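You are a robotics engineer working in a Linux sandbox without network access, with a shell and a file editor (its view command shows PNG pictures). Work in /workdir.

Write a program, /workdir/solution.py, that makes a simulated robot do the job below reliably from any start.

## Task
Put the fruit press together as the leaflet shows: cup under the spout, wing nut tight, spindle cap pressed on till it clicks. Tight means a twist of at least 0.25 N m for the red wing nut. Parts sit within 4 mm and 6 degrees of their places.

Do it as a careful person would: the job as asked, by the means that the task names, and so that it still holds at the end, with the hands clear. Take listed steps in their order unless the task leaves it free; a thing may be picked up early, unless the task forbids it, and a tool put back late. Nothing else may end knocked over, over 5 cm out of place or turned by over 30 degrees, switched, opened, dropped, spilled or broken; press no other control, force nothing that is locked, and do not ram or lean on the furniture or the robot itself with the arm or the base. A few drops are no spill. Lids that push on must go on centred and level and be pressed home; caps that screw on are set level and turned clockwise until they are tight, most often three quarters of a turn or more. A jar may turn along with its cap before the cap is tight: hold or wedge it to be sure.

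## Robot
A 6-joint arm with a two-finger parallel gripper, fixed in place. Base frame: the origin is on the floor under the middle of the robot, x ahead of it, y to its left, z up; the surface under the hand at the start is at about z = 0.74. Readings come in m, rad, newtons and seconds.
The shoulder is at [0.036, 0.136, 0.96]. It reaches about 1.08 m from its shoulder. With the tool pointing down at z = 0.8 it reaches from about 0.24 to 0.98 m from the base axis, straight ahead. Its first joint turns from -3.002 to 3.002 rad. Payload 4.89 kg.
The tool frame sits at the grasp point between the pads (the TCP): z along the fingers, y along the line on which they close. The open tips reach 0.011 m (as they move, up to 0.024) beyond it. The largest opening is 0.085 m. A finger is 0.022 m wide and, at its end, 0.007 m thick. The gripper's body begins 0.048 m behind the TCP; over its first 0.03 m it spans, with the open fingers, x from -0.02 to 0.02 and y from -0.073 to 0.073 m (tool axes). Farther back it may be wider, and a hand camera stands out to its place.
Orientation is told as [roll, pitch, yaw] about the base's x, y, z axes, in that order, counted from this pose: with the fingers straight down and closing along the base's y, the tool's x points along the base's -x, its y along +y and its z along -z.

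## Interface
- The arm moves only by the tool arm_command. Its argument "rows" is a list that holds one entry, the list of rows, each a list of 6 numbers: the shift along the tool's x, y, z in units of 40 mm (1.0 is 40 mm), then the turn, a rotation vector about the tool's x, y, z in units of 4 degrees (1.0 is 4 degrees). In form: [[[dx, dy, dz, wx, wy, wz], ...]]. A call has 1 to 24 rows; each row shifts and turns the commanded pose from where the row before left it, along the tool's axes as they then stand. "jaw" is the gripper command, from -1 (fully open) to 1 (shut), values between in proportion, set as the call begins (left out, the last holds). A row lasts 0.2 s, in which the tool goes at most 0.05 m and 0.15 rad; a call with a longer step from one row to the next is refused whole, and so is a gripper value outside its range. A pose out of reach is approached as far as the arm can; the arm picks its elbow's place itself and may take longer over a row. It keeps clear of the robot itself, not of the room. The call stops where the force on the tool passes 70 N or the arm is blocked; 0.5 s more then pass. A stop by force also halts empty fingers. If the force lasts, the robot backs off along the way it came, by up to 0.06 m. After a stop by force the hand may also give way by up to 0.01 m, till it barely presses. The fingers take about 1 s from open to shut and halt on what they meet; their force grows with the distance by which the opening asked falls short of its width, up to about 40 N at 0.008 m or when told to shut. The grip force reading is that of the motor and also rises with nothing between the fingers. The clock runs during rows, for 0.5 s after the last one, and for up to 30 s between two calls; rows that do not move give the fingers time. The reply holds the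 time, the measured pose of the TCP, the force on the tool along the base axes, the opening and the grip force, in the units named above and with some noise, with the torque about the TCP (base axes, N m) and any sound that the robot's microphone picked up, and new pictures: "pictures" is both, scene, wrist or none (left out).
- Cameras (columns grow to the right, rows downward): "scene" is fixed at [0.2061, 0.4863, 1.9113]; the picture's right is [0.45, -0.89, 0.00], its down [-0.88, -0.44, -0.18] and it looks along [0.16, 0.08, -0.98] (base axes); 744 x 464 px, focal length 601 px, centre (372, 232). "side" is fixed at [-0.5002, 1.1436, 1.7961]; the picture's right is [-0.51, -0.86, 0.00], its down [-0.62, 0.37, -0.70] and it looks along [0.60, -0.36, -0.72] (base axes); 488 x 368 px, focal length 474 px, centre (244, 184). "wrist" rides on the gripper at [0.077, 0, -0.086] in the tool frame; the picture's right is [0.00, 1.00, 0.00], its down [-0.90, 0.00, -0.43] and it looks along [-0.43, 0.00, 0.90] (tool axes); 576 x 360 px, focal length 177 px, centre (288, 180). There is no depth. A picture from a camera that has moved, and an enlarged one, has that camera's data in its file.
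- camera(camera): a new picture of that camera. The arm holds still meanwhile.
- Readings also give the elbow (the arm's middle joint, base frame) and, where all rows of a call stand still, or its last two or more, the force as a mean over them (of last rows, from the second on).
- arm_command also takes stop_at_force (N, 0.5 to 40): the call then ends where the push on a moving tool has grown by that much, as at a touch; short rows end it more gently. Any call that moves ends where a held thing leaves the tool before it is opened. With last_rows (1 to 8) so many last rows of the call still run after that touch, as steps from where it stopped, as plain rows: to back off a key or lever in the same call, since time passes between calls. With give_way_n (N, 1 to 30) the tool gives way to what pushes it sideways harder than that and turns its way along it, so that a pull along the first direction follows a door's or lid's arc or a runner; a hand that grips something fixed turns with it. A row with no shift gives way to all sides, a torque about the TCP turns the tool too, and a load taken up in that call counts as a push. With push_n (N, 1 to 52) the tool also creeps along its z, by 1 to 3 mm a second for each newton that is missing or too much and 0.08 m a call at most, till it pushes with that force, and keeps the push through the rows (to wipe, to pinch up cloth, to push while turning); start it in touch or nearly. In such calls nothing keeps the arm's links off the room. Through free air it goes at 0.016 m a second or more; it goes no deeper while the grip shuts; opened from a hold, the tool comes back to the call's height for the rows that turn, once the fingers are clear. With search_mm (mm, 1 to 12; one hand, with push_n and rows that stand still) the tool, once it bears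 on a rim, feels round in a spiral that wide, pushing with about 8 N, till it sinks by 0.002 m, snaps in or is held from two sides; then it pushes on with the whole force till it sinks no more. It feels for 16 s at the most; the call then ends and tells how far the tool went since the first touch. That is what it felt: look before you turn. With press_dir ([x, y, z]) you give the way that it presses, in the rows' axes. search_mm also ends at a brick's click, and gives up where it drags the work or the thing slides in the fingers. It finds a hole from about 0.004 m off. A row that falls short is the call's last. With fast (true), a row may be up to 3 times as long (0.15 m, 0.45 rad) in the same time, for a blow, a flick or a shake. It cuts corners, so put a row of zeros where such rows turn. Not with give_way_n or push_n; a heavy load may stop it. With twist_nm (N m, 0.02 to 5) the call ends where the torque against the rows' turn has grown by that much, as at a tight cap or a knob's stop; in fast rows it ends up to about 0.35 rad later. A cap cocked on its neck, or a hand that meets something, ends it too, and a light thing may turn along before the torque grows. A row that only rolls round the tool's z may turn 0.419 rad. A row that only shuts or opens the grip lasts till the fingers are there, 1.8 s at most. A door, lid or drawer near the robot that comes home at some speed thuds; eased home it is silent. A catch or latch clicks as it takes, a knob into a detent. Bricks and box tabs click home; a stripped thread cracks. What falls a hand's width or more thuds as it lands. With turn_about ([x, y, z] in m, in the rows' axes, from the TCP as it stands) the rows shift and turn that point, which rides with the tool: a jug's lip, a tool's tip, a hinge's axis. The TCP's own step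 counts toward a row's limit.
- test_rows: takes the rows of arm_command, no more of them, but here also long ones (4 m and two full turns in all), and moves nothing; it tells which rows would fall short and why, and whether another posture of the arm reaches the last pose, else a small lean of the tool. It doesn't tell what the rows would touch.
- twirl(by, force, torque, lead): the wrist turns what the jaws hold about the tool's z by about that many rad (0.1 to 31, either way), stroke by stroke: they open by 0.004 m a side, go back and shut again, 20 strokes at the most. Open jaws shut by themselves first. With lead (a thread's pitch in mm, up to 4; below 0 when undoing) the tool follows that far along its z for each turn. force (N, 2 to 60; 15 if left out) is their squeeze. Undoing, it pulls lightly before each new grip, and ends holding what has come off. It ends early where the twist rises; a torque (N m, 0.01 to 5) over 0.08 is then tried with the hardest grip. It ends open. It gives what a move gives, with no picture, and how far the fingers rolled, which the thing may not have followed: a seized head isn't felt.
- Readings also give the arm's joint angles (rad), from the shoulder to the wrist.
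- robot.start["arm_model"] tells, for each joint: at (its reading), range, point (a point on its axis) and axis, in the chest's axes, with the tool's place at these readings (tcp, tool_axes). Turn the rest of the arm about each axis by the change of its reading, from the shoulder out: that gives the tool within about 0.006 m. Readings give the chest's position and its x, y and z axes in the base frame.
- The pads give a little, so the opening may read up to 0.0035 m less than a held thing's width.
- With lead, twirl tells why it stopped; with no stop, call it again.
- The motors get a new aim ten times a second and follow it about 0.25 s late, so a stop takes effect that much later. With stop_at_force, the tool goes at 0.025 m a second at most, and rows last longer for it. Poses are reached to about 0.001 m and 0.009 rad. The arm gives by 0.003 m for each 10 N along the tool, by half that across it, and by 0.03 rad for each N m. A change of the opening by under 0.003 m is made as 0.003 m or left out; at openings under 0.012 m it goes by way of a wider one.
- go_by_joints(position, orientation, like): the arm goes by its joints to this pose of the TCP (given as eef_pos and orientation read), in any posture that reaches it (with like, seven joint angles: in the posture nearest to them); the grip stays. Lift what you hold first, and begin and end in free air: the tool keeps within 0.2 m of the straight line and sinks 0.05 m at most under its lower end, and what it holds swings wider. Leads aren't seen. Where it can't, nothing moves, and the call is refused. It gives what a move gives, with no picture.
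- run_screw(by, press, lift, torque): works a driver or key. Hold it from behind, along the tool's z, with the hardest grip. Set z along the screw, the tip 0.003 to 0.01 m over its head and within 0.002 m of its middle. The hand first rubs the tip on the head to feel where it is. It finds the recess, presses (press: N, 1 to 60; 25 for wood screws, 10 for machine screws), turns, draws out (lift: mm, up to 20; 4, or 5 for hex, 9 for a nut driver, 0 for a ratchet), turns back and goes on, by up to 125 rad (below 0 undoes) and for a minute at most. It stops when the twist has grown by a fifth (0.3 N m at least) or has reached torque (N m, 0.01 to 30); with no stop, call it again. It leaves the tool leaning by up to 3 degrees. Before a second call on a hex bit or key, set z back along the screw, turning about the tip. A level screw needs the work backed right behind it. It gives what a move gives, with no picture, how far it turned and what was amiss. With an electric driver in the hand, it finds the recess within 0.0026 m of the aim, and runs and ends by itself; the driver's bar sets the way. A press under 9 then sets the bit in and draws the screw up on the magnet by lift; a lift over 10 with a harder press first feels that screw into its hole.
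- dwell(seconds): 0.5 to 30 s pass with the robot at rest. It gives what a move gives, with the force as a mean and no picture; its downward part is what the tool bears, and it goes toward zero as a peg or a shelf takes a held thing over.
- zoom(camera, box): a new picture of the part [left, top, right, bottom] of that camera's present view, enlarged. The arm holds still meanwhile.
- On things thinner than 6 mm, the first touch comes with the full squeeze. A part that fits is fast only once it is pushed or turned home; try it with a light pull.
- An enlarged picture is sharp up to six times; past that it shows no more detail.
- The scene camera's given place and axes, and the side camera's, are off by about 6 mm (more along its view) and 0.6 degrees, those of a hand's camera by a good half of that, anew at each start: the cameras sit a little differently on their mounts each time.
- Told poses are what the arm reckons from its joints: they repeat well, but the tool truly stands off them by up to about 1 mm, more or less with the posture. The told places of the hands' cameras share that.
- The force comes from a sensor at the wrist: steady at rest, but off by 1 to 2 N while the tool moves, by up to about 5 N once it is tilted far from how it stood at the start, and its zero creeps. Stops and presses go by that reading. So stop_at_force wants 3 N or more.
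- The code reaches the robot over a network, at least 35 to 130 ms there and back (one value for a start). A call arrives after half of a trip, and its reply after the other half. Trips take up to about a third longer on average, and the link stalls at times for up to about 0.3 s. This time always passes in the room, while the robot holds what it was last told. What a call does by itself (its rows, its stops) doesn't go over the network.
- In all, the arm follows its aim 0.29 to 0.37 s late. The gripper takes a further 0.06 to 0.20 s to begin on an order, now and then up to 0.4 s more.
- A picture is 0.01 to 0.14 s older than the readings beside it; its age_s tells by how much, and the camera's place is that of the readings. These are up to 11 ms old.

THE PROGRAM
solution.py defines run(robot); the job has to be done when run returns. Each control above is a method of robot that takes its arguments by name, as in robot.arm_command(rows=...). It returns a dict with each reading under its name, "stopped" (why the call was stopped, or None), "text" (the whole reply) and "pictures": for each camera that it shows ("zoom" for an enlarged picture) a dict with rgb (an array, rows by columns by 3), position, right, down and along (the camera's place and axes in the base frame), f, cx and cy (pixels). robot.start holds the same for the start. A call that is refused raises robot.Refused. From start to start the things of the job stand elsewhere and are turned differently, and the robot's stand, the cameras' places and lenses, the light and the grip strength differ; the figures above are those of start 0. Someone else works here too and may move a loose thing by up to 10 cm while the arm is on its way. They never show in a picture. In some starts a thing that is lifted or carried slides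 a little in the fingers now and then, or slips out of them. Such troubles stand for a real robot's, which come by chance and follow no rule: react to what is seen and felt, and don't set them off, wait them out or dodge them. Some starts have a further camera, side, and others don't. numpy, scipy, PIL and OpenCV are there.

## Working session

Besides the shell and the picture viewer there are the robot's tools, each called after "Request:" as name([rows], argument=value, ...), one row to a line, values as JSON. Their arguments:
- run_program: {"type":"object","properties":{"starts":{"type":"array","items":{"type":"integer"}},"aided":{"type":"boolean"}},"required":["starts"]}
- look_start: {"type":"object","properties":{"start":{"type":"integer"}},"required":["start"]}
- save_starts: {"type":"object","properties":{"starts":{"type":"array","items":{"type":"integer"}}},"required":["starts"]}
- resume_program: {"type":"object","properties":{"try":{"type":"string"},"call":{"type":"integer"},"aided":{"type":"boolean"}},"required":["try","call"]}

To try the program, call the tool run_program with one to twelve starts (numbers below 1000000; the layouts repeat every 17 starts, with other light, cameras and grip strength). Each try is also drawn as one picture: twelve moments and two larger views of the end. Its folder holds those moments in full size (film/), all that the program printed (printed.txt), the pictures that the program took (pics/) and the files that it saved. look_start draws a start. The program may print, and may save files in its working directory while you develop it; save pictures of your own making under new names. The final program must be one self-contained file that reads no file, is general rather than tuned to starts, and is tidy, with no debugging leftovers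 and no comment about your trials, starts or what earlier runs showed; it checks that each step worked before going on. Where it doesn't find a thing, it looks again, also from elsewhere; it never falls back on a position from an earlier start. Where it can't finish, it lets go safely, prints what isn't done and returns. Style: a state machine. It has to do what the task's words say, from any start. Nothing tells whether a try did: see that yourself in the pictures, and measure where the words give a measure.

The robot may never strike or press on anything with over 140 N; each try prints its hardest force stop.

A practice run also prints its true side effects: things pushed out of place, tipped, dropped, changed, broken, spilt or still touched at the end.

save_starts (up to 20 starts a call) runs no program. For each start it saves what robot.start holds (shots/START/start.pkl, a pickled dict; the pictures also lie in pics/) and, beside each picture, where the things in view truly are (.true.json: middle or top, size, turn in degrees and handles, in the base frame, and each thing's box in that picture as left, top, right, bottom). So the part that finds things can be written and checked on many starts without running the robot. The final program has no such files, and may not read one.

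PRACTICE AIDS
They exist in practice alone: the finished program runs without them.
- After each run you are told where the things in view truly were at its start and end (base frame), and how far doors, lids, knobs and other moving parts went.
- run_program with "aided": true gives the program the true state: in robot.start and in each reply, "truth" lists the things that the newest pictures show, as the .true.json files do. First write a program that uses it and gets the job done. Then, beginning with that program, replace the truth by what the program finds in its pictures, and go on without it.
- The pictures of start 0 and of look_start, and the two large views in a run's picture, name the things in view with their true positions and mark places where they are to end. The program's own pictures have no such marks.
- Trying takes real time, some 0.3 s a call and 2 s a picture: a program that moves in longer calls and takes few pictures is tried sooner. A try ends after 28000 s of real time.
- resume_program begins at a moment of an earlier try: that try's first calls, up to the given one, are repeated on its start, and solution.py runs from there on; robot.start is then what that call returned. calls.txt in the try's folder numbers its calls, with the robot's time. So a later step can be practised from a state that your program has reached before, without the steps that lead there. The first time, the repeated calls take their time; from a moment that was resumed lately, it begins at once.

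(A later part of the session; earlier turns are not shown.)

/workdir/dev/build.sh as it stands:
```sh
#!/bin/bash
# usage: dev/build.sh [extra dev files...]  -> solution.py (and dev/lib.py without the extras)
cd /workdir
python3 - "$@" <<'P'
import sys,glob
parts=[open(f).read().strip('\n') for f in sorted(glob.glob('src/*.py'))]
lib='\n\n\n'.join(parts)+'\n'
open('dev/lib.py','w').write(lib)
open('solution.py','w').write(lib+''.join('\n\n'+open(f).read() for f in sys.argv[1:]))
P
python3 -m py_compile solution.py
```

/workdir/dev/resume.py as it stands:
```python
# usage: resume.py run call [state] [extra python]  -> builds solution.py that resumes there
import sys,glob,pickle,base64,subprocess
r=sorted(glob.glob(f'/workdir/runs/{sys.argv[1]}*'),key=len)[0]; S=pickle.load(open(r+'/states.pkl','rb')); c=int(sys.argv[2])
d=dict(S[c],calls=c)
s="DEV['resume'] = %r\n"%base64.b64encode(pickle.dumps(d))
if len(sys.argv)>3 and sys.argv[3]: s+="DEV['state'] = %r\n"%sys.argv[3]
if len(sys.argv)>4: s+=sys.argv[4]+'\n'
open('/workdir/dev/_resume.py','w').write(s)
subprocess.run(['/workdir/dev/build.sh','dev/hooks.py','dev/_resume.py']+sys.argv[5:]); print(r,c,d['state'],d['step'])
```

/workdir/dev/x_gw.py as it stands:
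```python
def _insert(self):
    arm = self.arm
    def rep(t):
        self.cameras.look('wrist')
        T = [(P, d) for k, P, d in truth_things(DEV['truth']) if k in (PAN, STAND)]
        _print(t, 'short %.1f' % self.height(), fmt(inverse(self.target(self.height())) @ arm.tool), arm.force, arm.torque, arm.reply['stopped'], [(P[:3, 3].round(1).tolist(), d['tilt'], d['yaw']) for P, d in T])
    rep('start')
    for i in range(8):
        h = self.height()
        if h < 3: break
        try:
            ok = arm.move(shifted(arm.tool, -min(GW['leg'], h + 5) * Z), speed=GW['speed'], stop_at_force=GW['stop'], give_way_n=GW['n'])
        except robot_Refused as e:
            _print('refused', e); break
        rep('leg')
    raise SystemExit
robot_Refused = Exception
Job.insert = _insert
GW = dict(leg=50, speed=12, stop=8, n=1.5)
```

Request:
resume_program(try="019_start102", call=52, aided=true)

```text
start 102: the program ran to its end; ended at 150 s after 17 calls; force stops 0; side effects: press pan is still touched; picture: runs/021_start102/film.png
truly, at the start (base frame, m): press stand middle [0.318, 0.685, 0.845], turned 45.0 degrees; blue juice cup middle [0.327, 0.474, 0.766], turned -43.0 degrees; white juice pan middle [0.189, 0.947, 0.751], turned -48.0 degrees; hoop cage middle [0.019, 0.813, 0.773], turned 111.0 degrees; stave middle [0.574, 0.613, 0.792], turned -65.0 degrees; stave middle [0.593, 0.572, 0.792], turned -65.0 degrees; stave middle [0.612, 0.532, 0.792], turned -65.0 degrees; stave middle [0.631, 0.491, 0.792], turned -65.0 degrees; stave middle [0.65, 0.45, 0.792], turned -65.0 degrees; stave middle [0.617, 0.634, 0.792], turned -65.0 degrees; stave middle [0.636, 0.593, 0.792], turned -65.0 degrees; stave middle [0.655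, 0.552, 0.792], turned -65.0 degrees; stave middle [0.674, 0.511, 0.792], turned -65.0 degrees; stave middle [0.693, 0.471, 0.792], turned -65.0 degrees; half-round pressing board middle [0.423, 0.458, 0.761], turned 40.0 degrees; pressing block middle [0.676, 0.231, 0.759], turned 55.0 degrees
truly, at the end (base frame, m): press stand middle [0.318, 0.685, 0.845], turned 45.0 degrees; blue juice cup middle [0.378, 0.626, 0.782], turned 37.0 degrees; white juice pan middle [0.301, 0.701, 0.831], turned 46.0 degrees; hoop cage middle [0.019, 0.813, 0.773], turned 111.0 degrees; stave middle [0.574, 0.613, 0.792], turned -65.0 degrees; stave middle [0.593, 0.572, 0.792], turned -65.0 degrees; stave middle [0.612, 0.532, 0.792], turned -65.0 degrees; stave middle [0.631, 0.491, 0.792], turned -65.0 degrees; stave middle [0.65, 0.45, 0.792], turned -65.0 degrees; stave middle [0.617, 0.634, 0.792], turned -65.0 degrees; stave middle [0.636, 0.593, 0.792], turned -65.0 degrees; stave middle [0.655, 0.552, 0.792], turned -65.0 degrees; stave middle [0.674, 0.511, 0.792], turned -65.0 degrees; stave middle [0.693, 0.471, 0.792], turned -65.0 degrees; half-round pressing board middle [0.423, 0.458, 0.761], turned 40.0 degrees; pressing block middle [0.676, 0.231, 0.759], turned 55.0 degrees
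start short 143.2 [0.7 0.4 -0.1 | -0.1 -0.0 0.2] [-0.5 -0.3 -2.6] [ 0.01 -0.3  -0.03] None [([288.3, 714.7, 740.0], 0, 45.0), ([287.7, 713.9, 962.0], 1, 46.0)]
leg short 93.9 [-0.2 0.5 0.1 | -0.0 -0.0 0.2] [ 0.   0.2 -2.6] [-0.07 -0.26  0.01] None [([288.3, 714.7, 740.0], 0, 45.0), ([286.7, 714.9, 912.0], 1, 46.0)]
leg short 44.8 [0.4 -0.1 -0.1 | -0.4 -0.2 -0.3] [ 0.   0.  -2.3] [-0.07 -0.29  0.  ] None [([288.3, 714.7, 740.0], 0, 45.0), ([286.7, 714.9, 853.0], 3, 46.0)]
leg short 5.0 [0.5 -0.7 0.1 | -0.9 0.1 0.0] [ 0.1  0.4 -0.7] [ 0.03 -0.18 -0.01] stopped in row 20: the force on the tool changed by as much as was asked; the commanded pose now lies on the row's line, as far along as the tool got [([288.3, 714.7, 740.0], 0, 45.0), ([287.7, 713.9, 820.0], 0, 46.0)]
leg short 5.0 [0.4 -0.7 -0.1 | -0.9 0.2 0.0] [-0.3 -0.1 -1.1] [ 0.02 -0.21  0.01] stopped in row 4: the force on the tool changed by as much as was asked; the commanded pose now lies on the row's line, as far along as the tool got [([288.3, 714.7, 740.0], 0, 45.0), ([287.7, 713.9, 820.0], 0, 46.0)]
leg short 5.0 [0.5 -0.7 0.0 | -0.9 0.2 0.0] [-0.5 -0.2 -1.4] [ 0.01 -0.22 -0.01] stopped in row 4: the force on the tool changed by as much as was asked; the commanded pose now lies on the row's line, as far along as the tool got [([288.3, 714.7, 740.0], 0, 45.0), ([287.7, 713.9, 820.0], 0, 46.0)]
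leg short 5.0 [0.5 -0.7 0.0 | -0.9 0.2 0.0] [-0.5 -0.6 -1. ] [ 0.01 -0.21  0.  ] stopped in row 4: the force on the tool changed by as much as was asked; the commanded pose now lies on the row's line, as far along as the tool got [([288.3, 714.7, 740.0], 0, 45.0), ([287.7, 713.9, 820.0], 0, 46.0)]
leg short 5.0 [0.4 -0.6 -0.0 | -0.9 0.2 0.0] [-0.3  0.1 -1.9] [ 0.   -0.18 -0.02] stopped in row 4: the force on the tool changed by as much as was asked; the commanded pose now lies on the row's line, as far along as the tool got [([288.3, 714.7, 740.0], 0, 45.0), ([287.7, 713.9, 820.0], 0, 46.0)]
leg short 5.0 [0.4 -0.6 -0.0 | -0.9 0.2 0.0] [-0.5  0.1 -2. ] [ 0.   -0.18  0.  ] stopped in row 4: the force on the tool changed by as much as was asked; the commanded pose now lies on the row's line, as far along as the tool got [([288.3, 714.7, 740.0], 0, 45.0), ([287.7, 713.9, 820.0], 0, 46.0)]
fitted 1 rss 160
```

```bash
cd /workdir && python3 dev/resume.py 019_start108 67 insert "" dev/x_gw.py
```

```text
/workdir/runs/019_start108 67 insert pan
```

Request:
resume_program(try="019_start108", call=67, aided=true)

```text
start 108: the program ran to its end; ended at 172 s after 7 calls; force stops 0; side effects: press pan is still touched; picture: runs/022_start108/film.png
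truly, at the start (base frame, m): press stand middle [0.476, 0.637, 0.845], turned 37.0 degrees; blue juice cup middle [0.396, 0.392, 0.766], turned -179.0 degrees; white juice pan middle [0.149, 0.958, 0.751], turned -165.0 degrees; hoop cage middle [0.053, 0.753, 0.773], turned -138.0 degrees; stave middle [0.561, 0.465, 0.792], turned -41.0 degrees; stave middle [0.595, 0.436, 0.792], turned -41.0 degrees; stave middle [0.629, 0.406, 0.792], turned -41.0 degrees; stave middle [0.662, 0.376, 0.792], turned -41.0 degrees; stave middle [0.696, 0.347, 0.792], turned -41.0 degrees; stave middle [0.593, 0.501, 0.792], turned -41.0 degrees; stave middle [0.626, 0.472, 0.792], turned -41.0 degrees; stave middle [0.66, 0.442, 0.792], turned -41.0 degrees; stave middle [0.694, 0.412, 0.792], turned -41.0 degrees; stave middle [0.728, 0.383, 0.792], turned -41.0 degrees; half-round pressing board middle [0.72, 0.487, 0.761], turned 128.0 degrees; pressing block middle [0.808, 0.34, 0.759], turned -56.0 degrees
truly, at the end (base frame, m): press stand middle [0.476, 0.637, 0.845], turned 37.0 degrees; blue juice cup middle [0.526, 0.571, 0.782], turned -173.0 degrees; white juice pan middle [0.462, 0.656, 0.833], turned 38.0 degrees; hoop cage middle [0.053, 0.753, 0.773], turned -138.0 degrees; stave middle [0.561, 0.465, 0.792], turned -41.0 degrees; stave middle [0.595, 0.436, 0.792], turned -41.0 degrees; stave middle [0.629, 0.406, 0.792], turned -41.0 degrees; stave middle [0.662, 0.376, 0.792], turned -41.0 degrees; stave middle [0.696, 0.347, 0.792], turned -41.0 degrees; stave middle [0.593, 0.501, 0.792], turned -41.0 degrees; stave middle [0.626, 0.472, 0.792], turned -41.0 degrees; stave middle [0.66, 0.442, 0.792], turned -41.0 degrees; stave middle [0.694,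 0.412, 0.792], turned -41.0 degrees; stave middle [0.728, 0.383, 0.792], turned -41.0 degrees; half-round pressing board middle [0.72, 0.487, 0.761], turned 128.0 degrees; pressing block middle [0.808, 0.34, 0.759], turned -56.0 degrees
start short 141.7 [0.3 0.4 0.0 | 0.3 0.0 0.1] [-0.2  0.6 -2.8] [0.13 0.13 0.01] None [([450.7, 670.5, 740.0], 0, 37.0), ([450.9, 669.8, 960.0], 1, 37.0)]
leg short 91.9 [0.1 0.7 0.1 | 0.2 -0.0 -0.0] [-0.3  0.3 -3.4] [0.16 0.11 0.02] None [([450.7, 670.5, 740.0], 0, 37.0), ([450.6, 669.6, 910.0], 1, 38.0)]
leg short 42.5 [0.2 0.9 -0.0 | 0.2 0.0 -0.0] [-0.6  0.5 -3.3] [0.12 0.06 0.03] None [([450.7, 670.5, 740.0], 0, 37.0), ([450.6, 669.6, 860.0], 1, 38.0)]
leg short 1.3 [-0.2 1.9 -0.5 | 0.4 0.0 -0.0] [-0.7  0.2 -2.4] [0.16 0.08 0.02] stopped in row 21: the force on the tool changed by as much as was asked; the commanded pose now lies on the row's line, as far along as the tool got [([450.7, 670.5, 740.0], 0, 37.0), ([450.6, 670.6, 819.0], 1, 38.0)]
fitted 1 rss 124
```

```bash
cd /workdir && sed -n 1,48p runs/019_start105/log.txt | cut -c1-250; grep -n -A42 -m1 '^block 2 CHOOSE' runs/019_start104/log.txt | cut -c1-220
```

```text
 SURVEY #0-5 cpu26.1 stand:0.54,0.27,0.26,0.21 rack:0.58,0.24,0.05,0.03 leaflet:0.49,0.31,0.31,0.27 pan:0.67,0.52,0.50,0.50 cage:0.57,0.56,0.39,0.38 cup:0.55,0.53,0.50,0.20 plate:0.73,0.67,0.18,0.17 wing nut:0.75,0.75,0.33,0.31 board:0.64,0.64,0.57,0
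stand 530 670 -176; rack 745 529 -46; leaflet 631 840 33; pan 284 945 -129; cage 208 706 -24; cup 454 439 -0; plate 559 330 0; wing nut 281 539 -14; board 587 465 31; board 709 366 57; block 770 288 74; block 664 184 -26; cap 122 945 -0 Tstand(-13.9 
   #6 t29.1 jaw=-1.00 z329.8 F [-0.7, 0.4, 0.8] M [-0.05, -0.11, 0.01] w85.2/0N 
 CALIBRATE #5-15 cpu6.0 stand:0.59,0.56,0.54,0.46 cam[-1.4 -0.4 -8.3 | 0.3 -0.1 -0.4] stand[544.0 675.2 740.0 | -0.0 -0.0 -176.1] Tstand(0.1 1.3 -0.0 -0 t0)
~stand CHOOSE #15-15 cpu0.1 pitch -0 tip [  0.   0. 140.] roll -0.5/2.3
   #16 t55.7 jaw=0.06 z270.0 F [-0.1, -0.4, 0.4] M [0.07, -0.02, 0.01] w39.9/0N 
~stand APPROACH #15-18 cpu1.3 stand:0.56 cage:0.50,0.48,0.16,0.15 board:0.45,0.43,0.43,0.24 dcage[-2.2 1.5 0.0 | 0.0 -0.0 -0.7] dboard[-2.3 -0.4 0.0 | 0.0 0.0 -0.7] Tstand(0.1 1.3 -0.0 -0 t0) Tstand(0.1 1.3 -0.0 -0 t0)
~stand AIM #18-20 cpu0.2 stand:0.53 dstand[0.2 0.5 -0.0 | 0.0 0.0 0.0] Tstand(-0.1 0.8 -0.0 -0 t0) Tstand(-0.1 0.8 -0.0 -0 t0)
   #22 t67.8 stop_at_force=4.00 z164.2 F [-0.4, -0.3, 0.5] M [0.05, -0.06, 0.02] w39.9/0N 
   #23 t69.3 jaw=0.84 z164.2 F [-0.2, -0.1, 0.4] M [0.03, -0.02, 0.04] w15.1/32N 
~stand GRASP #20-24 cpu0.0
~stand ALIGN #24-26 cpu1.3 Tstand(-3.4 -6.2 26.0 10 t3)
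   #27 t75.7 stop_at_force=5.00 z194.8 F [1.4, 1.7, -16.8] M [-0.03, -0.2, -0.19] w14.8/31N stopped in row 4: touch STOP
   short 30.3 [0.0 0.0 0.0 | 0.0 0.0 0.0]
   #29 t78.5 stop_at_force=5.00 z200.5 F [2.1, 0.2, -16.1] M [-0.08, -0.02, -0.13] w14.8/33N stopped in row 4: touch STOP
   short 36.0 [0.9 0.0 0.0 | 0.0 0.0 0.0]
   #31 t81.4 stop_at_force=5.00 z204.1 F [-0.2, -1.5, -14.2] M [0.0, -0.04, -0.08] w14.8/31N stopped in row 4: touch STOP
   short 39.6 [0.0 0.9 0.0 | 0.0 0.0 0.0]
   #33 t84.2 stop_at_force=5.00 z209.0 F [-0.3, -0.5, -13.8] M [-0.09, -0.04, -0.09] w14.8/31N stopped in row 3: touch STOP
   short 44.5 [0.5 1.7 0.0 | 0.0 0.0 0.0]
   #35 t87.0 stop_at_force=5.00 z214.2 F [-0.4, -0.5, -13.8] M [-0.13, -0.13, -0.15] w14.8/31N stopped in row 3: touch STOP
   short 49.7 [0.9 2.2 0.0 | 0.0 0.0 0.0]
   #37 t89.8 stop_at_force=5.00 z220.3 F [2.7, 1.8, -14.9] M [-0.02, -0.03, -0.16] w14.8/32N stopped in row 4: touch STOP
   short 55.8 [1.4 2.8 0.0 | 0.0 0.0 0.0]
   #39 t92.6 stop_at_force=5.00 z237.0 F [-1.1, -0.2, 1.4] M [0.04, -0.15, -0.02] w6.0/0N stopped in row 3: touch STOP
~stand INSERT #26-39 cpu0.1
~stand RECOVER #39-39 cpu0.0
   #40 t94.1 jaw=0.06 z228.6 F [0.1, 0.5, 1.2] M [-0.05, 0.01, 0.02] w39.9/0N 
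~stand RELEASE #39-41 cpu0.0
~stand RECOVER #41-42 cpu0.0
cup CHOOSE #42-42 cpu0.3 pitch -0 tip [ 0.  0. 30.] roll 0.1/-0.5
   #43 t99.1 jaw=-0.78 z299.8 F [-0.2, -0.4, 0.5] M [0.06, -0.03, 0.0] w76.0/0N 
cup APPROACH #42-45 cpu0.3 cup:0.91 plate:0.68 wing nut:0.69 dcup[-4.2 0.6 -0.0 | -0.0 0.0 0.0] dplate[-4.3 -0.4 -0.0 | 0.0 0.0 0.0] dwing nut[-3.4 1.5 0.0 | 0.0 0.0 -0.7] Tstand(-2.4 -3.2 0.0 10 t0) Tcup(-0.4 0.5 -0.0 -0 t0)
cup AIM #45-47 cpu0.2 cup:0.87 dcup[0.6 0.8 0.0 | 0.0 -0.0 0.0] Tstand(-2.4 -3.2 0.0 10 t0) Tcup(0.2 1.3 -0.0 -0 t0)
   #49 t107.7 stop_at_force=4.00 z50.0 F [-0.6, 0.5, 0.5] M [-0.06, -0.09, 0.02] w76.0/0N 
   #50 t109.8 jaw=-0.19 z50.2 F [-0.5, 0.2, 0.8] M [-0.02, -0.09, 0.02] w55.9/18N 
cup GRASP #47-51 cpu0.0
cup CARRY #51-53 cpu1.3 stand:0.48,0.47,0.31,0.17 dstand[-1.3 -4.5 -0.0 | 0.0 -0.0 -9.9] Tstand(-1.4 1.4 -0.0 0 t0) Tcup(0.8 0.6 -0.1 -0 t0)
cup CARRY #53-56 cpu0.2 stand:0.53 Tstand(-1.4 1.4 -0.0 0 t0) Tcup(1.8 2.0 1.0 -0 t0)
cup ALIGN #56-58 cpu1.0 stand:0.51 dstand[0.0 -0.2 0.1 | -0.1 0.1 0.0] slide[0.6 0.3 -0.2 | 0.1 -0.6 -0.0] Tstand(-1.4 1.7 0.1 0 t0) Tcup(0.8 0.2 0.9 -0 t1)
   #59 t126.7 stop_at_force=5.00 z122.0 F [-0.2, -0.5, 0.0] M [0.08, -0.02, 0.01] w55.9/18N 
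   #61 t132.1 stop_at_force=5.00 z84.8 F [-0.1, -0.3, 0.0] M [0.04, -0.02, 0.01] w55.9/18N 
   #63 t135.7 stop_at_force=5.00 z66.1 F [-0.2, -1.1, 0.9] M [0.15, -0.05, 0.0] w55.9/18N stopped in row 14: touch STOP
   short 0.3 [0.0 0.0 0.0 | 0.0 0.0 0.0]
cup INSERT #58-63 cpu0.1 Tstand(-1.4 1.7 0.1 0 t0) Tcup(0.8 0.3 0.1 -0 t0)
   #64 t137.0 jaw=-0.78 z66.1 F [-0.2, -1.0, 0.7] M [0.16, -0.04, 0.01] w76.3/0N 
cup RELEASE #63-65 cpu0.0
   check 0.83 [-1.7 -0.7 0.0 | -0.1 -0.3 -0.0]
369:block 2 CHOOSE #446-446 cpu0.5 pitch -0 tip [23  0 18] roll -1.4/-1.4
370-   #447 t888.7 jaw=0.11 z207.9 F [1.1, -0.2, -0.2] M [0.03, 0.15, -0.03] w37.9/0N 
371-block 2 APPROACH #446-449 cpu0.1 block:0.83 dblock[9.0 5.2 0.0 | 0.0 -0.0 0.1] Tstand(-0.5 -1.5 -0.2 1 t0) Tcage(-0.1 0.4 -0.2 0 t0)
372-block 2 AIM #449-451 cpu0.1 block:0.87 dblock[0.0 0.6 -0.0 | 0.0 0.0 -0.1] Tstand(-0.5 -1.5 -0.2 1 t0) Tcage(-0.1 0.4 -0.2 0 t0)
373-   #453 t898.5 stop_at_force=4.00 z42.5 F [1.2, -0.8, 0.9] M [0.15, 0.16, -0.01] w37.9/0N 
374-   #454 t900.3 jaw=0.70 z42.6 F [1.1, -0.7, 1.0] M [0.12, 0.14, -0.01] w20.0/32N 
375-   #455 t902.0 z67.1 F [1.0, -0.6, 0.0] M [0.09, 0.14, -0.02] w13.2/0N stopped in row 5: the held thing left the tool; the commanded pose is now the measured one STOP
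376-block 2 GRASP #451-455 cpu0.0
377-block 2 RECOVER #455-456 cpu0.0
378-block 2 RETRIEVE #456-458 cpu0.6 block:0.80,0.80,0.79,0.78 Tstand(-0.5 -1.5 -0.2 1 t0) Tcage(-0.1 0.4 -0.2 0 t0)
379-block 2 CHOOSE #458-458 cpu0.2 pitch -0 tip [23  0 18] roll -1.4/-0.0
380-   #459 t912.1 jaw=0.11 z229.5 F [0.6, -0.6, 0.7] M [0.09, 0.08, 0.02] w37.9/0N 
381-block 2 APPROACH #458-461 cpu0.1 block:0.86 dblock[-0.6 -0.4 -0.0 | -0.0 0.0 -0.3] Tstand(-0.5 -1.5 -0.2 1 t0) Tcage(-0.1 0.4 -0.2 0 t0)
382-block 2 AIM #461-463 cpu0.1 block:0.89 dblock[-0.2 0.3 -0.0 | 0.0 0.0 0.2] Tstand(-0.5 -1.5 -0.2 1 t0) Tcage(-0.1 0.4 -0.2 0 t0)
383-   #465 t920.9 stop_at_force=4.00 z43.0 F [1.1, -0.3, 0.8] M [0.07, 0.16, -0.01] w37.9/0N 
384-   #466 t922.8 jaw=0.70 z43.1 F [1.3, -0.6, 0.8] M [0.09, 0.17, 0.0] w20.0/32N 
385-block 2 GRASP #463-467 cpu0.0
386-   #468 t927.6 z282.8 F [0.8, -1.0, 0.4] M [0.15, 0.09, -0.02] w13.2/0N heard: thud stopped in row 12: the held thing left the tool; the commanded pose is now the measured one STOP
387-block 2 CARRY #467-468 cpu0.1
388-block 2 RECOVER #468-469 cpu0.0
389-block 2 RETRIEVE #469-471 cpu1.1 block:0.68,0.66,0.49,0.32 Tstand(-0.5 -1.5 -0.2 1 t0) Tcage(-0.1 0.4 -0.2 0 t0)
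390-~block CHOOSE #471-471 cpu0.7 pitch -45 tip [0. 0. 8.] roll -0.0/-0.0
391-   #472 t934.8 jaw=-0.99 z399.3 F [1.0, -0.3, 0.3] M [0.05, 0.14, 0.0] w85.3/0N 
392-~block APPROACH #471-474 cpu0.2 block:0.70 dblock[1.2 -0.0 0.9 | 0.0 -0.2 0.0] Tstand(-0.5 -1.5 -0.2 1 t0) Tcage(-0.1 0.4 -0.2 0 t0)
393-~block AIM #474-476 cpu0.1 block:0.86 dblock[-0.3 -0.0 0.7 | 0.0 -0.1 0.0] Tstand(-0.5 -1.5 -0.2 1 t0) Tcage(-0.1 0.4 -0.2 0 t0)
394-   #478 t944.1 stop_at_force=4.00 z17.4 F [1.1, -1.1, 1.8] M [0.32, -0.09, -0.12] w85.3/0N 
395-   #479 t946.0 jaw=-0.59 z17.7 F [1.4, -0.8, 2.4] M [0.26, -0.07, -0.11] w76.0/31N 
396-~block GRASP #476-480 cpu0.0
397-~block CARRY #480-483 cpu0.2 rack:0.86 drack[0.8 -2.3 -0.0 | -0.0 -0.0 -0.0] Tstand(-0.5 -1.5 -0.2 1 t0) Tcage(-0.1 0.4 -0.2 0 t0)
398-~block ALIGN #483-485 cpu0.5 slide[-0.6 -0.0 1.9 | -0.3 -0.9 -0.1] Tstand(-0.5 -1.5 -0.2 1 t0) Tcage(-0.1 0.4 -0.2 0 t0)
399-   #486 t959.5 stop_at_force=5.00 z25.6 F [-0.2, 0.6, 0.3] M [-0.16, 0.05, -0.08] w76.0/31N stopped in row 14: touch STOP
400-   short 0.3 [0.0 0.0 0.0 | 0.0 0.0 0.0]
401-~block INSERT #485-486 cpu0.0
402-   #487 t960.7 jaw=-0.99 z25.7 F [0.0, 1.0, 0.6] M [-0.21, 0.09, -0.09] w84.8/0N 
403-~block RELEASE #486-488 cpu0.0
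404-~block CHECK #488-489 cpu0.4 block:0.67,0.28,0.19,0.16 dblock[0.6 0.2 -0.0 | 0.0 0.0 0.7] Tstand(-0.5 -1.5 -0.2 1 t0) Tcage(-0.1 0.4 -0.2 0 t0)
405-block 2 CHOOSE #489-489 cpu0.7 pitch -0 tip [-23   0  18] roll 1.4/-0.1
406-   #490 t965.6 jaw=0.11 z78.9 F [-0.2, 0.6, 0.2] M [-0.17, 0.01, -0.09] w37.9/0N 
407-block 2 APPROACH #489-492 cpu0.2 block:0.83 plate:0.66 dplate[0.5 -0.7 -0.0 | 0.0 -0.0 0.0] dblock[0.5 0.4 -0.0 | 0.0 -0.0 -0.3] Tstand(-0.5 -1.5 -0.2 1 t0) Tcage(-0.1 0.4 -0.2 0 t0)
408-block 2 AIM #492-494 cpu0.1 block:0.88 dblock[-0.1 -0.5 -0.0 | -0.0 -0.0 -0.3] Tstand(-0.5 -1.5 -0.2 1 t0) Tcage(-0.1 0.4 -0.2 0 t0)
409-   #496 t976.8 stop_at_force=4.00 z42.6 F [0.9, -0.5, 0.4] M [0.07, 0.12, 0.02] w37.9/0N 
410-   #497 t978.9 jaw=0.70 z42.6 F [0.8, -0.3, 0.5] M [0.04, 0.12, 0.02] w20.0/32N 
411-block 2 GRASP #494-498 cpu0.0
```

```bash
cd /workdir && grep -A26 -m1 '^stave 9 CHOOSE' runs/019_start107/log.txt | cut -c1-250; grep -B16 -A8 -m1 '^wing nut CHECK' runs/019_start108/log.txt | cut -c1-220;  grep -h -B12 -m1 '^wing nut CHECK' runs/019_start10[46]/log.txt | cut -c1-220
```

```text
stave 9 CHOOSE #279-279 cpu0.2 pitch -30 tip [ 0.  0. 70.] roll 1.3/0.9
   #280 t547.6 jaw=0.43 z222.6 F [-0.4, -0.3, -2.0] M [0.05, -0.21, 0.0] w25.0/0N 
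stave 9 APPROACH #279-282 cpu0.2 rack:0.85 board:0.58 block:0.77,0.63 drack[-0.6 -0.1 0.0 | -0.0 0.0 -0.1] dboard[0.3 0.0 -0.0 | -0.0 0.0 0.1] dblock[0.2 0.4 -0.0 | -0.0 -0.0 0.2] dblock[-0.2 -0.4 -0.0 | 0.0 0.0 0.1] Tstand(0.8 -0.6 0.1 0 t0) Tcage(-
stave 9 AIM #282-284 cpu0.1 stave:0.86 dstave[1.0 0.1 0.0 | -0.0 -0.1 0.2] Tstand(0.8 -0.6 0.1 0 t0) Tcage(-1.1 0.4 0.1 1 t0) Tstave(-0.2 1.7 0.0 1 t0)
   #286 t556.0 stop_at_force=4.00 z103.4 F [-0.2, 0.8, -1.3] M [-0.18, -0.1, -0.03] w25.0/0N 
   #287 t557.5 jaw=0.97 z103.4 F [-0.3, 0.7, -1.2] M [-0.17, -0.1, -0.03] w9.3/34N 
stave 9 GRASP #284-288 cpu0.0
stave 9 CARRY #288-290 cpu2.0 stand:0.44,0.38,0.38,0.35 dstand[-0.9 2.5 0.0 | 0.1 0.3 -72.1] Tstand(-1.8 0.1 0.1 -72 t0) Tcage(-1.2 2.7 0.1 1 t0) Tstave(-0.0 0.6 0.7 0 t0)
stave 9 CARRY #290-295 cpu5.9 stand:0.46,0.43,0.40,0.34 dstand[1.4 1.1 0.0 | -0.1 -0.3 72.2] Tstand(-0.2 0.7 0.1 0 t0) Tcage(-2.0 1.7 0.1 1 t0) Tstave(15.1 -13.7 6.5 -0 t30)
stave 9 CARRY #295-299 cpu3.3 stand:0.45,0.37,0.36,0.35 Tstand(-0.2 0.7 0.1 0 t0) Tcage(-2.0 1.7 0.1 1 t0) Tstave(-0.6 -0.4 -0.4 -1 t0)
stave 9 ALIGN #299-301 cpu0.3 cage:0.44 dcage[0.7 -0.1 -0.0 | 0.1 0.1 -0.3] slide[0.5 -0.0 -1.2 | 0.0 -2.9 -0.0] Tstand(-0.2 0.7 0.1 0 t0) Tcage(-1.6 1.1 0.1 1 t0) Tstave(0.5 -0.8 1.5 -0 t3)
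stave 9 ALIGN #301-303 cpu0.5 cage:0.47 dcage[0.3 -0.1 -0.0 | 0.1 0.1 0.0] slide[-0.7 0.0 1.3 | -0.0 3.2 0.0] Tstand(-0.2 0.7 0.1 0 t0) Tcage(-1.5 0.9 0.1 1 t0) Tstave(-0.4 0.9 0.4 -0 t0)
stave 9 ALIGN #303-305 cpu0.5 cage:0.48 dcage[-0.1 0.0 0.0 | -0.0 0.0 0.0] slide[-0.0 0.0 0.1 | 0.0 -0.2 -0.0] Tstand(-0.2 0.7 0.1 0 t0) Tcage(-1.5 1.0 0.1 1 t0) Tstave(-0.4 0.0 0.4 -0 t0)
   #306 t605.9 stop_at_force=5.00 z217.4 F [-0.3, -0.6, -2.1] M [-0.06, -0.16, 0.01] w9.3/34N 
   #308 t611.4 stop_at_force=5.00 z179.6 F [-0.5, 0.0, -1.1] M [-0.04, -0.17, 0.03] w9.3/33N stopped in row 24: touch STOP
   short -0.2 [0.0 0.0 0.0 | 0.0 0.0 0.0]
stave 9 INSERT #305-308 cpu0.1 Tstand(-0.2 0.7 0.1 0 t0) Tcage(-0.5 1.0 0.1 -0 t0) Tstave(-0.9 0.1 0.1 -0 t0)
   #309 t612.6 jaw=0.43 z179.6 F [-0.5, -0.4, -1.5] M [-0.03, -0.15, 0.04] w25.0/0N 
stave 9 RELEASE #308-310 cpu0.0
   check 0.77 [0.2 -0.7 0.0 | -0.7 -0.3 0.4]
stave 9 CHECK #310-311 cpu0.1 stave:0.77 dstave[0.2 -0.7 0.0 | -0.7 -0.3 0.4] Tstand(-0.2 0.7 0.1 0 t0) Tcage(-0.5 1.0 0.1 -0 t0) Tstave(-1.6 0.3 0.4 0 t0)
^board CHOOSE #311-311 cpu0.1 pitch -0 tip [28  0 17] roll 0.9/1.7
   #312 t616.0 jaw=0.02 z222.9 F [-0.4, -0.1, -2.2] M [-0.09, -0.18, 0.01] w41.9/0N 
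^board APPROACH #311-314 cpu0.4 board:0.75 plate:0.66 wing nut:0.66 dplate[0.0 0.2 -0.0 | -0.0 0.0 0.0] dwing nut[-0.5 -0.3 0.0 | 0.0 0.0 1.0] dboard[-0.8 -0.1 0.0 | 0.0 -0.0 -0.0] Tstand(-0.2 0.7 0.1 0 t0) Tcage(-0.5 1.0 0.1 -0 t0) Tpan(-1.1 2.3 0.1
^board AIM #314-316 cpu0.1 board:0.80 dboard[0.2 0.6 0.0 | 0.0 -0.0 0.0] Tstand(-0.2 0.7 0.1 0 t0) Tcage(-0.5 1.0 0.1 -0 t0) Tpan(-1.1 2.3 0.1 0 t0)
   #318 t624.2 stop_at_force=4.00 z41.5 F [0.3, 0.0, 0.7] M [-0.03, 0.04, 0.0] w41.9/0N 
   #319 t626.3 jaw=0.70 z41.5 F [1.1, 0.0, 0.5] M [0.0, 0.18, 0.0] w19.8/26N 
   #599 t1247.9 push_n=5.00 twist_nm=0.15 z210.7 F [2.2, 0.3, -1.7] M [0.04, 0.21, -0.2] w31.2/43N stopped in row 18: the torque grew by the amount asked; the commanded pose is now the measured one STOP
   short 3.1 2.0182517688905364
wing nut SCREW #598-599 cpu0.0
   #600 t1249.2 jaw=-0.22 z210.7 F [1.4, 0.1, -1.4] M [-0.01, 0.21, 0.01] w52.1/0N 
wing nut REGRIP #599-602 cpu0.2
wing nut AIM #602-603 cpu5.2 wing nut:0.75,0.75,0.75,0.48 dwing nut[0.4 1.0 0.0 | 0.5 -0.3 0.4] Tstand(1.6 -0.4 -0.0 0 t0) Tcage(1.2 -0.9 -0.0 0 t0)
   #605 t1265.7 stop_at_force=4.00 z210.6 F [1.2, 0.0, -1.0] M [0.01, 0.18, 0.01] w52.1/0N 
   #606 t1267.7 jaw=0.43 z210.7 F [0.8, -0.6, -0.9] M [0.23, -0.07, -0.03] w31.5/44N 
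wing nut GRASP #603-606 cpu0.0
   #607 t1268.5 push_n=5.00 twist_nm=0.15 z210.6 F [-0.1, -0.7, -0.3] M [0.11, -0.12, -0.22] w31.2/43N stopped in row 2: the torque grew by the amount asked; the commanded pose is now the measured one STOP
   short 3.0 -1.1135581070954403
wing nut SCREW #606-607 cpu0.0
   #608 t1275.1 twist_nm=0.64 z210.5 F [1.0, -0.7, -1.9] M [0.12, 0.2, -0.09] w31.5/43N stopped in row 14: the torque grew by the amount asked; the commanded pose is now the measured one STOP
   #609 t1276.3 jaw=-0.22 z210.6 F [1.6, -0.5, -1.8] M [0.09, 0.23, 0.0] w52.1/0N 
wing nut TIGHTEN #607-610 cpu0.1
   check 0.69 [1.5 -1.1 3.1 | -0.6 -1.6 -14.6]
wing nut CHECK #610-611 cpu6.5 wing nut:0.69,0.69,0.69,0.69 dwing nut[-0.1 -0.5 0.1 | -0.0 -0.0 1.9] Tstand(1.6 -0.4 -0.0 0 t0) Tcage(1.2 -0.9 -0.0 0 t0)
wing nut RETRIEVE #611-613 cpu9.4 wing nut:0.72,0.70,0.69,0.69 dwing nut[-0.0 -1.3 2.7 | -0.2 0.0 -0.3] Tstand(1.6 -0.4 -0.0 0 t0) Tcage(1.2 -0.9 -0.0 0 t0)
wing nut CHOOSE #613-613 cpu0.0 pitch 0 tip [0. 0. 4.] roll -0.9/0.0
   #614 t1297.9 jaw=-0.22 z336.0 F [1.6, -0.5, -1.3] M [0.09, 0.23, -0.01] w52.1/0N 
wing nut APPROACH #613-616 cpu0.3 stand:0.51 Tstand(1.6 -0.4 -0.0 0 t0) Tcage(1.2 -0.9 -0.0 0 t0)
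wing nut AIM #616-618 cpu3.8 wing nut:0.71,0.70,0.69,0.47 dwing nut[0.2 1.6 -2.3 | 0.0 0.1 0.1] Tstand(1.6 -0.4 -0.0 0 t0) Tcage(1.2 -0.9 -0.0 0 t0)
   #620 t1309.3 stop_at_force=4.00 z211.1 F [1.5, -0.3, -1.5] M [0.05, 0.23, 0.0] w52.1/0N 
   #621 t1311.4 jaw=0.43 z211.4 F [3.9, -0.9, -1.3] M [0.18, 0.01, -0.03] w31.5/43N 
wing nut GRASP #618-621 cpu0.0
wing nut AIM #648-649 cpu5.5 wing nut:0.81,0.81,0.80,0.38 dwing nut[0.7 1.3 0.6 | 0.6 -0.5 0.7] Tstand(-0.5 -1.7 -0.2 1 t0) Tcage(-0.4 0.1 -0.2 0 t0)
   #651 t1374.5 stop_at_force=4.00 z210.5 F [0.6, -0.8, 0.6] M [0.11, 0.08, 0.0] w51.9/0N 
   #652 t1376.6 jaw=0.43 z210.7 F [-0.1, -1.9, 1.6] M [0.21, -0.04, -0.02] w31.6/32N 
wing nut GRASP #649-652 cpu0.0
   #653 t1377.5 push_n=5.00 twist_nm=0.15 z210.6 F [0.3, -0.4, 0.7] M [0.26, -0.11, -0.22] w31.2/32N stopped in row 2: the torque grew by the amount asked; the commanded pose is now the measured one STOP
   short 3.3 -1.2424898077690694
wing nut SCREW #652-653 cpu0.0
   #654 t1386.6 twist_nm=0.64 z210.3 F [-2.6, -2.5, 0.7] M [0.04, 0.09, 0.22] w32.3/32N 
   #655 t1389.1 twist_nm=0.20 z210.5 F [0.0, -0.2, 0.9] M [0.0, 0.13, -0.17] w31.6/32N stopped in row 10: the torque grew by the amount asked; the commanded pose is now the measured one STOP
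   #656 t1390.4 jaw=-0.22 z210.6 F [0.7, -0.3, 0.9] M [0.03, 0.1, 0.0] w51.9/0N 
wing nut TIGHTEN #653-657 cpu0.1
   check 0.81 [0.6 -1.6 2.8 | -0.6 -1.2 -13.8]
wing nut CHECK #657-658 cpu4.9 wing nut:0.81,0.81,0.80,0.80 dwing nut[0.4 -1.0 -0.4 | -0.3 -0.2 31.0] Tstand(-0.5 -1.7 -0.2 1 t0) Tcage(-0.4 0.1 -0.2 0 t0)
--
wing nut AIM #560-561 cpu4.5 wing nut:0.86,0.86,0.86,0.41 dwing nut[0.1 0.1 1.2 | -0.0 0.0 0.3] Tstand(0.9 -1.8 0.1 -0 t0) Tcage(-0.4 -0.5 0.1 0 t0)
   #563 t1224.5 stop_at_force=4.00 z210.4 F [0.1, 0.0, -0.3] M [0.01, 0.02, 0.02] w52.0/0N 
   #564 t1226.4 jaw=0.43 z210.5 F [-3.7, -1.1, 0.6] M [-0.03, -0.06, 0.04] w31.6/21N 
wing nut GRASP #561-564 cpu0.0
   #565 t1228.3 push_n=5.00 twist_nm=0.15 z209.8 F [1.3, 1.2, -0.6] M [0.07, 0.07, -0.3] w31.6/22N stopped in row 7: the torque grew by the amount asked; the commanded pose is now the measured one STOP
   short 2.2 0.288302647920566
wing nut SCREW #564-565 cpu0.0
   #566 t1234.6 twist_nm=0.72 z209.8 F [-0.4, -0.3, -0.1] M [0.08, -0.06, 0.06] w31.6/22N 
   #567 t1237.3 twist_nm=0.36 z209.9 F [-0.5, -0.4, -0.1] M [0.05, 0.0, -0.05] w32.0/22N stopped in row 7: the torque grew by the amount asked; the commanded pose is now the measured one STOP
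   #568 t1238.6 jaw=-0.22 z209.9 F [0.2, 0.0, -0.1] M [0.02, 0.05, -0.01] w51.6/0N 
wing nut TIGHTEN #565-569 cpu0.1
   check 0.82 [0.0 1.5 1.9 | 0.6 1.0 -46.0]
wing nut CHECK #569-570 cpu3.5 wing nut:0.82,0.81,0.81,0.56 dwing nut[-1.1 0.8 -0.4 | 0.4 0.3 34.5] Tstand(0.9 -1.8 0.1 -0 t0) Tcage(-0.4 -0.5 0.1 0 t0)
```

```bash
cd /workdir && ls runs/019_start104 runs/019_start104/film | head -40; tail -5 runs/019_start104/printed.txt | cut -c1-300; tail -3 runs/019_start104/calls.txt | cut -c1-300; for s in 104 106 108; do awk '/^cap CARRY/{p=1} p' runs/019_start$s/log.txt | cut -c1-170 | head -24; done
```

```text
runs/019_start104:
calls.txt
film
film.png
log.txt
pics
printed.txt
solution.py
states.pkl
views.pkl

runs/019_start104/film:
00_0s.png
01_49s.png
02_99s.png
03_148s.png
04_232s.png
05_325s.png
06_507s.png
07_700s.png
08_864s.png
09_1013s.png
10_1253s.png
11_1446s.png
The press is put together.
fitted 20 rss 352
685 1437.7 s zoom
686 1444.6 s arm_command
687 1445.7 s arm_command
cap CARRY #667-670 cpu0.4 cage:0.33 dstand[-0.4 -0.5 0.0 | -0.0 0.0 0.0] dcage[-0.7 -0.2 0.0 | 0.0 -0.1 0.0] Tstand(-1.2 -1.8 -0.2 1 t0) Tcage(-1.1 -0.0 -0.2 0 t0)
cap ALIGN #670-672 cpu0.4 slide[-0.4 0.4 0.5 | 0.0 -0.0 -0.0] Tstand(-1.2 -1.8 -0.2 1 t0) Tcage(-1.1 -0.0 -0.2 0 t0)
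   #673 t1419.7 stop_at_force=8.00 z235.3 F [0.6, 0.8, 1.0] M [0.12, 0.1, -0.02] w22.0/31N stopped in row 13: touch STOP
   short 4.0 [0.0 0.0 0.0 | 0.0 0.0 0.0]
cap INSERT #672-673 cpu0.0
   #674 t1421.0 jaw=0.02 z235.5 F [0.9, -0.8, 0.9] M [0.12, 0.12, -0.02] w42.4/0N 
cap RELEASE #673-675 cpu0.0
   #678 t1425.6 jaw=1.00 z269.1 F [0.9, -0.2, 0.0] M [0.03, 0.14, -0.02] w0.0/26N 
   #679 t1429.0 stop_at_force=3.50 z241.6 F [0.8, -0.5, 1.3] M [0.08, 0.13, 0.0] w0.0/22N stopped in row 14: touch STOP
   #680 t1430.8 push_n=15.00 z241.1 F [-0.8, -2.1, 15.7] M [0.05, 0.17, 0.0] w0.0/22N 
   #681 t1432.7 push_n=25.00 z240.4 F [-1.9, -3.8, 25.2] M [0.04, 0.15, 0.0] w0.0/22N heard: snap 
   #684 t1437.6 jaw=0.02 z266.6 F [0.9, -0.6, -0.1] M [0.07, 0.13, -0.02] w42.0/0N 
cap PRESS #675-684 cpu0.2 cap:0.71 dcap[0.6 0.0 0.0 | 0.4 -0.3 -0.0] Tstand(-1.2 -1.8 -0.2 1 t0) Tcage(-1.1 -0.0 -0.2 0 t0)
   check 0.67 [0.6 -0.2 -0.0 | 0.6 -0.4 0.0]
cap CHECK #684-685 cpu1.4 cap:0.71,0.71,0.71,0.71 dcap[-0.0 -0.2 -0.0 | 0.2 -0.0 0.0] Tstand(-1.2 -1.8 -0.2 1 t0) Tcage(-1.1 -0.0 -0.2 0 t0)
cap CHOOSE #685-685 cpu0.0 pitch -0 tip [0. 0. 2.] roll -0.5/-0.5
The press is put together.
cap FINISH #685-687 cpu0.1
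cap CARRY #579-582 cpu0.4 cage:0.30 dstand[-0.1 0.4 -0.0 | 0.0 -0.0 -0.0] dcage[0.5 -0.2 0.0 | -0.2 -0.1 0.0] Tstand(1.2 -1.9 0.1 -0 t0) Tcage(-0.0 -0.9 0.1 1 t0)
cap ALIGN #582-584 cpu0.7 slide[0.3 -0.3 -0.1 | -0.0 0.5 -0.0] Tstand(1.2 -1.9 0.1 -0 t0) Tcage(-0.0 -0.9 0.1 1 t0)
   #585 t1269.4 stop_at_force=8.00 z230.0 F [0.1, 0.3, 1.3] M [-0.01, -0.07, 0.0] w22.0/19N stopped in row 16: touch STOP
   short -0.2 [0.0 0.0 0.0 | 0.0 0.0 0.0]
cap INSERT #584-585 cpu0.0
   #586 t1270.7 jaw=0.02 z229.8 F [0.2, 0.5, -0.1] M [-0.07, 0.01, -0.01] w42.0/0N 
cap RELEASE #585-587 cpu0.0
   #590 t1275.2 jaw=1.00 z268.2 F [-0.2, -0.2, -0.6] M [0.03, -0.02, 0.01] w0.0/25N 
   #591 t1278.5 stop_at_force=3.50 z242.0 F [-0.1, -0.2, 0.7] M [0.08, -0.04, 0.01] w0.0/21N stopped in row 14: touch STOP
   #592 t1280.5 push_n=15.00 z241.0 F [-1.4, -1.5, 14.9] M [-0.04, 0.03, 0.01] w0.0/21N heard: snap 
   #595 t1285.4 jaw=0.02 z267.4 F [-0.1, -0.3, -0.9] M [0.07, -0.04, -0.01] w42.0/0N 
cap PRESS #587-595 cpu0.2 cap:0.75 dcap[0.4 0.2 0.0 | 0.4 -0.1 -0.0] Tstand(1.2 -1.9 0.1 -0 t0) Tcage(-0.0 -0.9 0.1 1 t0)
   check 0.74 [0.4 -0.2 -0.0 | 0.6 0.0 0.0]
cap CHECK #595-596 cpu1.3 cap:0.75,0.75,0.75,0.75 dcap[0.0 -0.4 -0.0 | 0.2 0.1 -0.0] Tstand(1.2 -1.9 0.1 -0 t0) Tcage(-0.0 -0.9 0.1 1 t0)
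cap CHOOSE #596-596 cpu0.0 pitch -0 tip [0. 0. 2.] roll -0.2/-0.2
The press is put together.
cap FINISH #596-598 cpu0.1
cap CARRY #661-664 cpu0.4 cage:0.31 dstand[0.1 -0.2 0.0 | -0.0 0.0 -0.0] dcage[0.0 -0.3 0.0 | 0.0 -0.2 -0.1] Tstand(1.4 -0.6 -0.0 0 t0) Tcage(1.2 -1.1 -0.0 0 t0)
cap ALIGN #664-666 cpu0.7 slide[-0.3 0.1 0.4 | 0.0 0.7 -0.0] Tstand(1.4 -0.6 -0.0 0 t0) Tcage(1.2 -1.1 -0.0 0 t0)
   #667 t1421.0 stop_at_force=8.00 z229.6 F [1.3, 0.5, -0.3] M [0.03, 0.16, 0.0] w22.0/43N stopped in row 16: touch STOP
   short -1.4 [0.0 0.0 0.0 | 0.0 0.0 0.0]
cap INSERT #666-667 cpu0.0
   #668 t1422.3 jaw=0.02 z229.5 F [1.4, 0.3, -1.2] M [-0.03, 0.23, 0.0] w42.2/0N 
cap RELEASE #667-669 cpu0.0
   #672 t1426.5 jaw=1.00 z269.0 F [1.7, 0.2, -1.5] M [-0.02, 0.25, 0.0] w0.0/23N 
   #673 t1429.9 stop_at_force=3.50 z242.1 F [1.5, 0.3, -0.8] M [-0.02, 0.26, 0.0] w0.0/34N stopped in row 14: touch STOP
   #674 t1431.7 push_n=15.00 z241.8 F [0.4, -0.7, 13.8] M [-0.06, 0.28, 0.0] w0.0/34N 
   #675 t1433.6 push_n=25.00 z240.5 F [-0.6, -2.2, 24.5] M [-0.15, 0.35, -0.01] w0.0/34N heard: snap 
   #678 t1438.5 jaw=0.02 z265.7 F [1.9, -0.3, -1.3] M [0.05, 0.28, 0.01] w42.2/0N 
cap PRESS #669-678 cpu0.1 cap:0.64 dcap[-0.6 0.6 0.0 | 0.5 -0.1 -0.0] Tstand(1.4 -0.6 -0.0 0 t0) Tcage(1.2 -1.1 -0.0 0 t0)
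   check 0.63 [-0.6 0.0 -0.0 | 0.8 -0.1 -0.0]
cap CHECK #678-679 cpu1.0 cap:0.67,0.67,0.67,0.67 dcap[0.1 -0.5 -0.0 | 0.3 -0.1 -0.0] Tstand(1.4 -0.6 -0.0 0 t0) Tcage(1.2 -1.1 -0.0 0 t0)
cap CHOOSE #679-679 cpu0.0 pitch -0 tip [0. 0. 2.] roll -0.3/-0.4
The press is put together.
cap FINISH #679-681 cpu0.0
```

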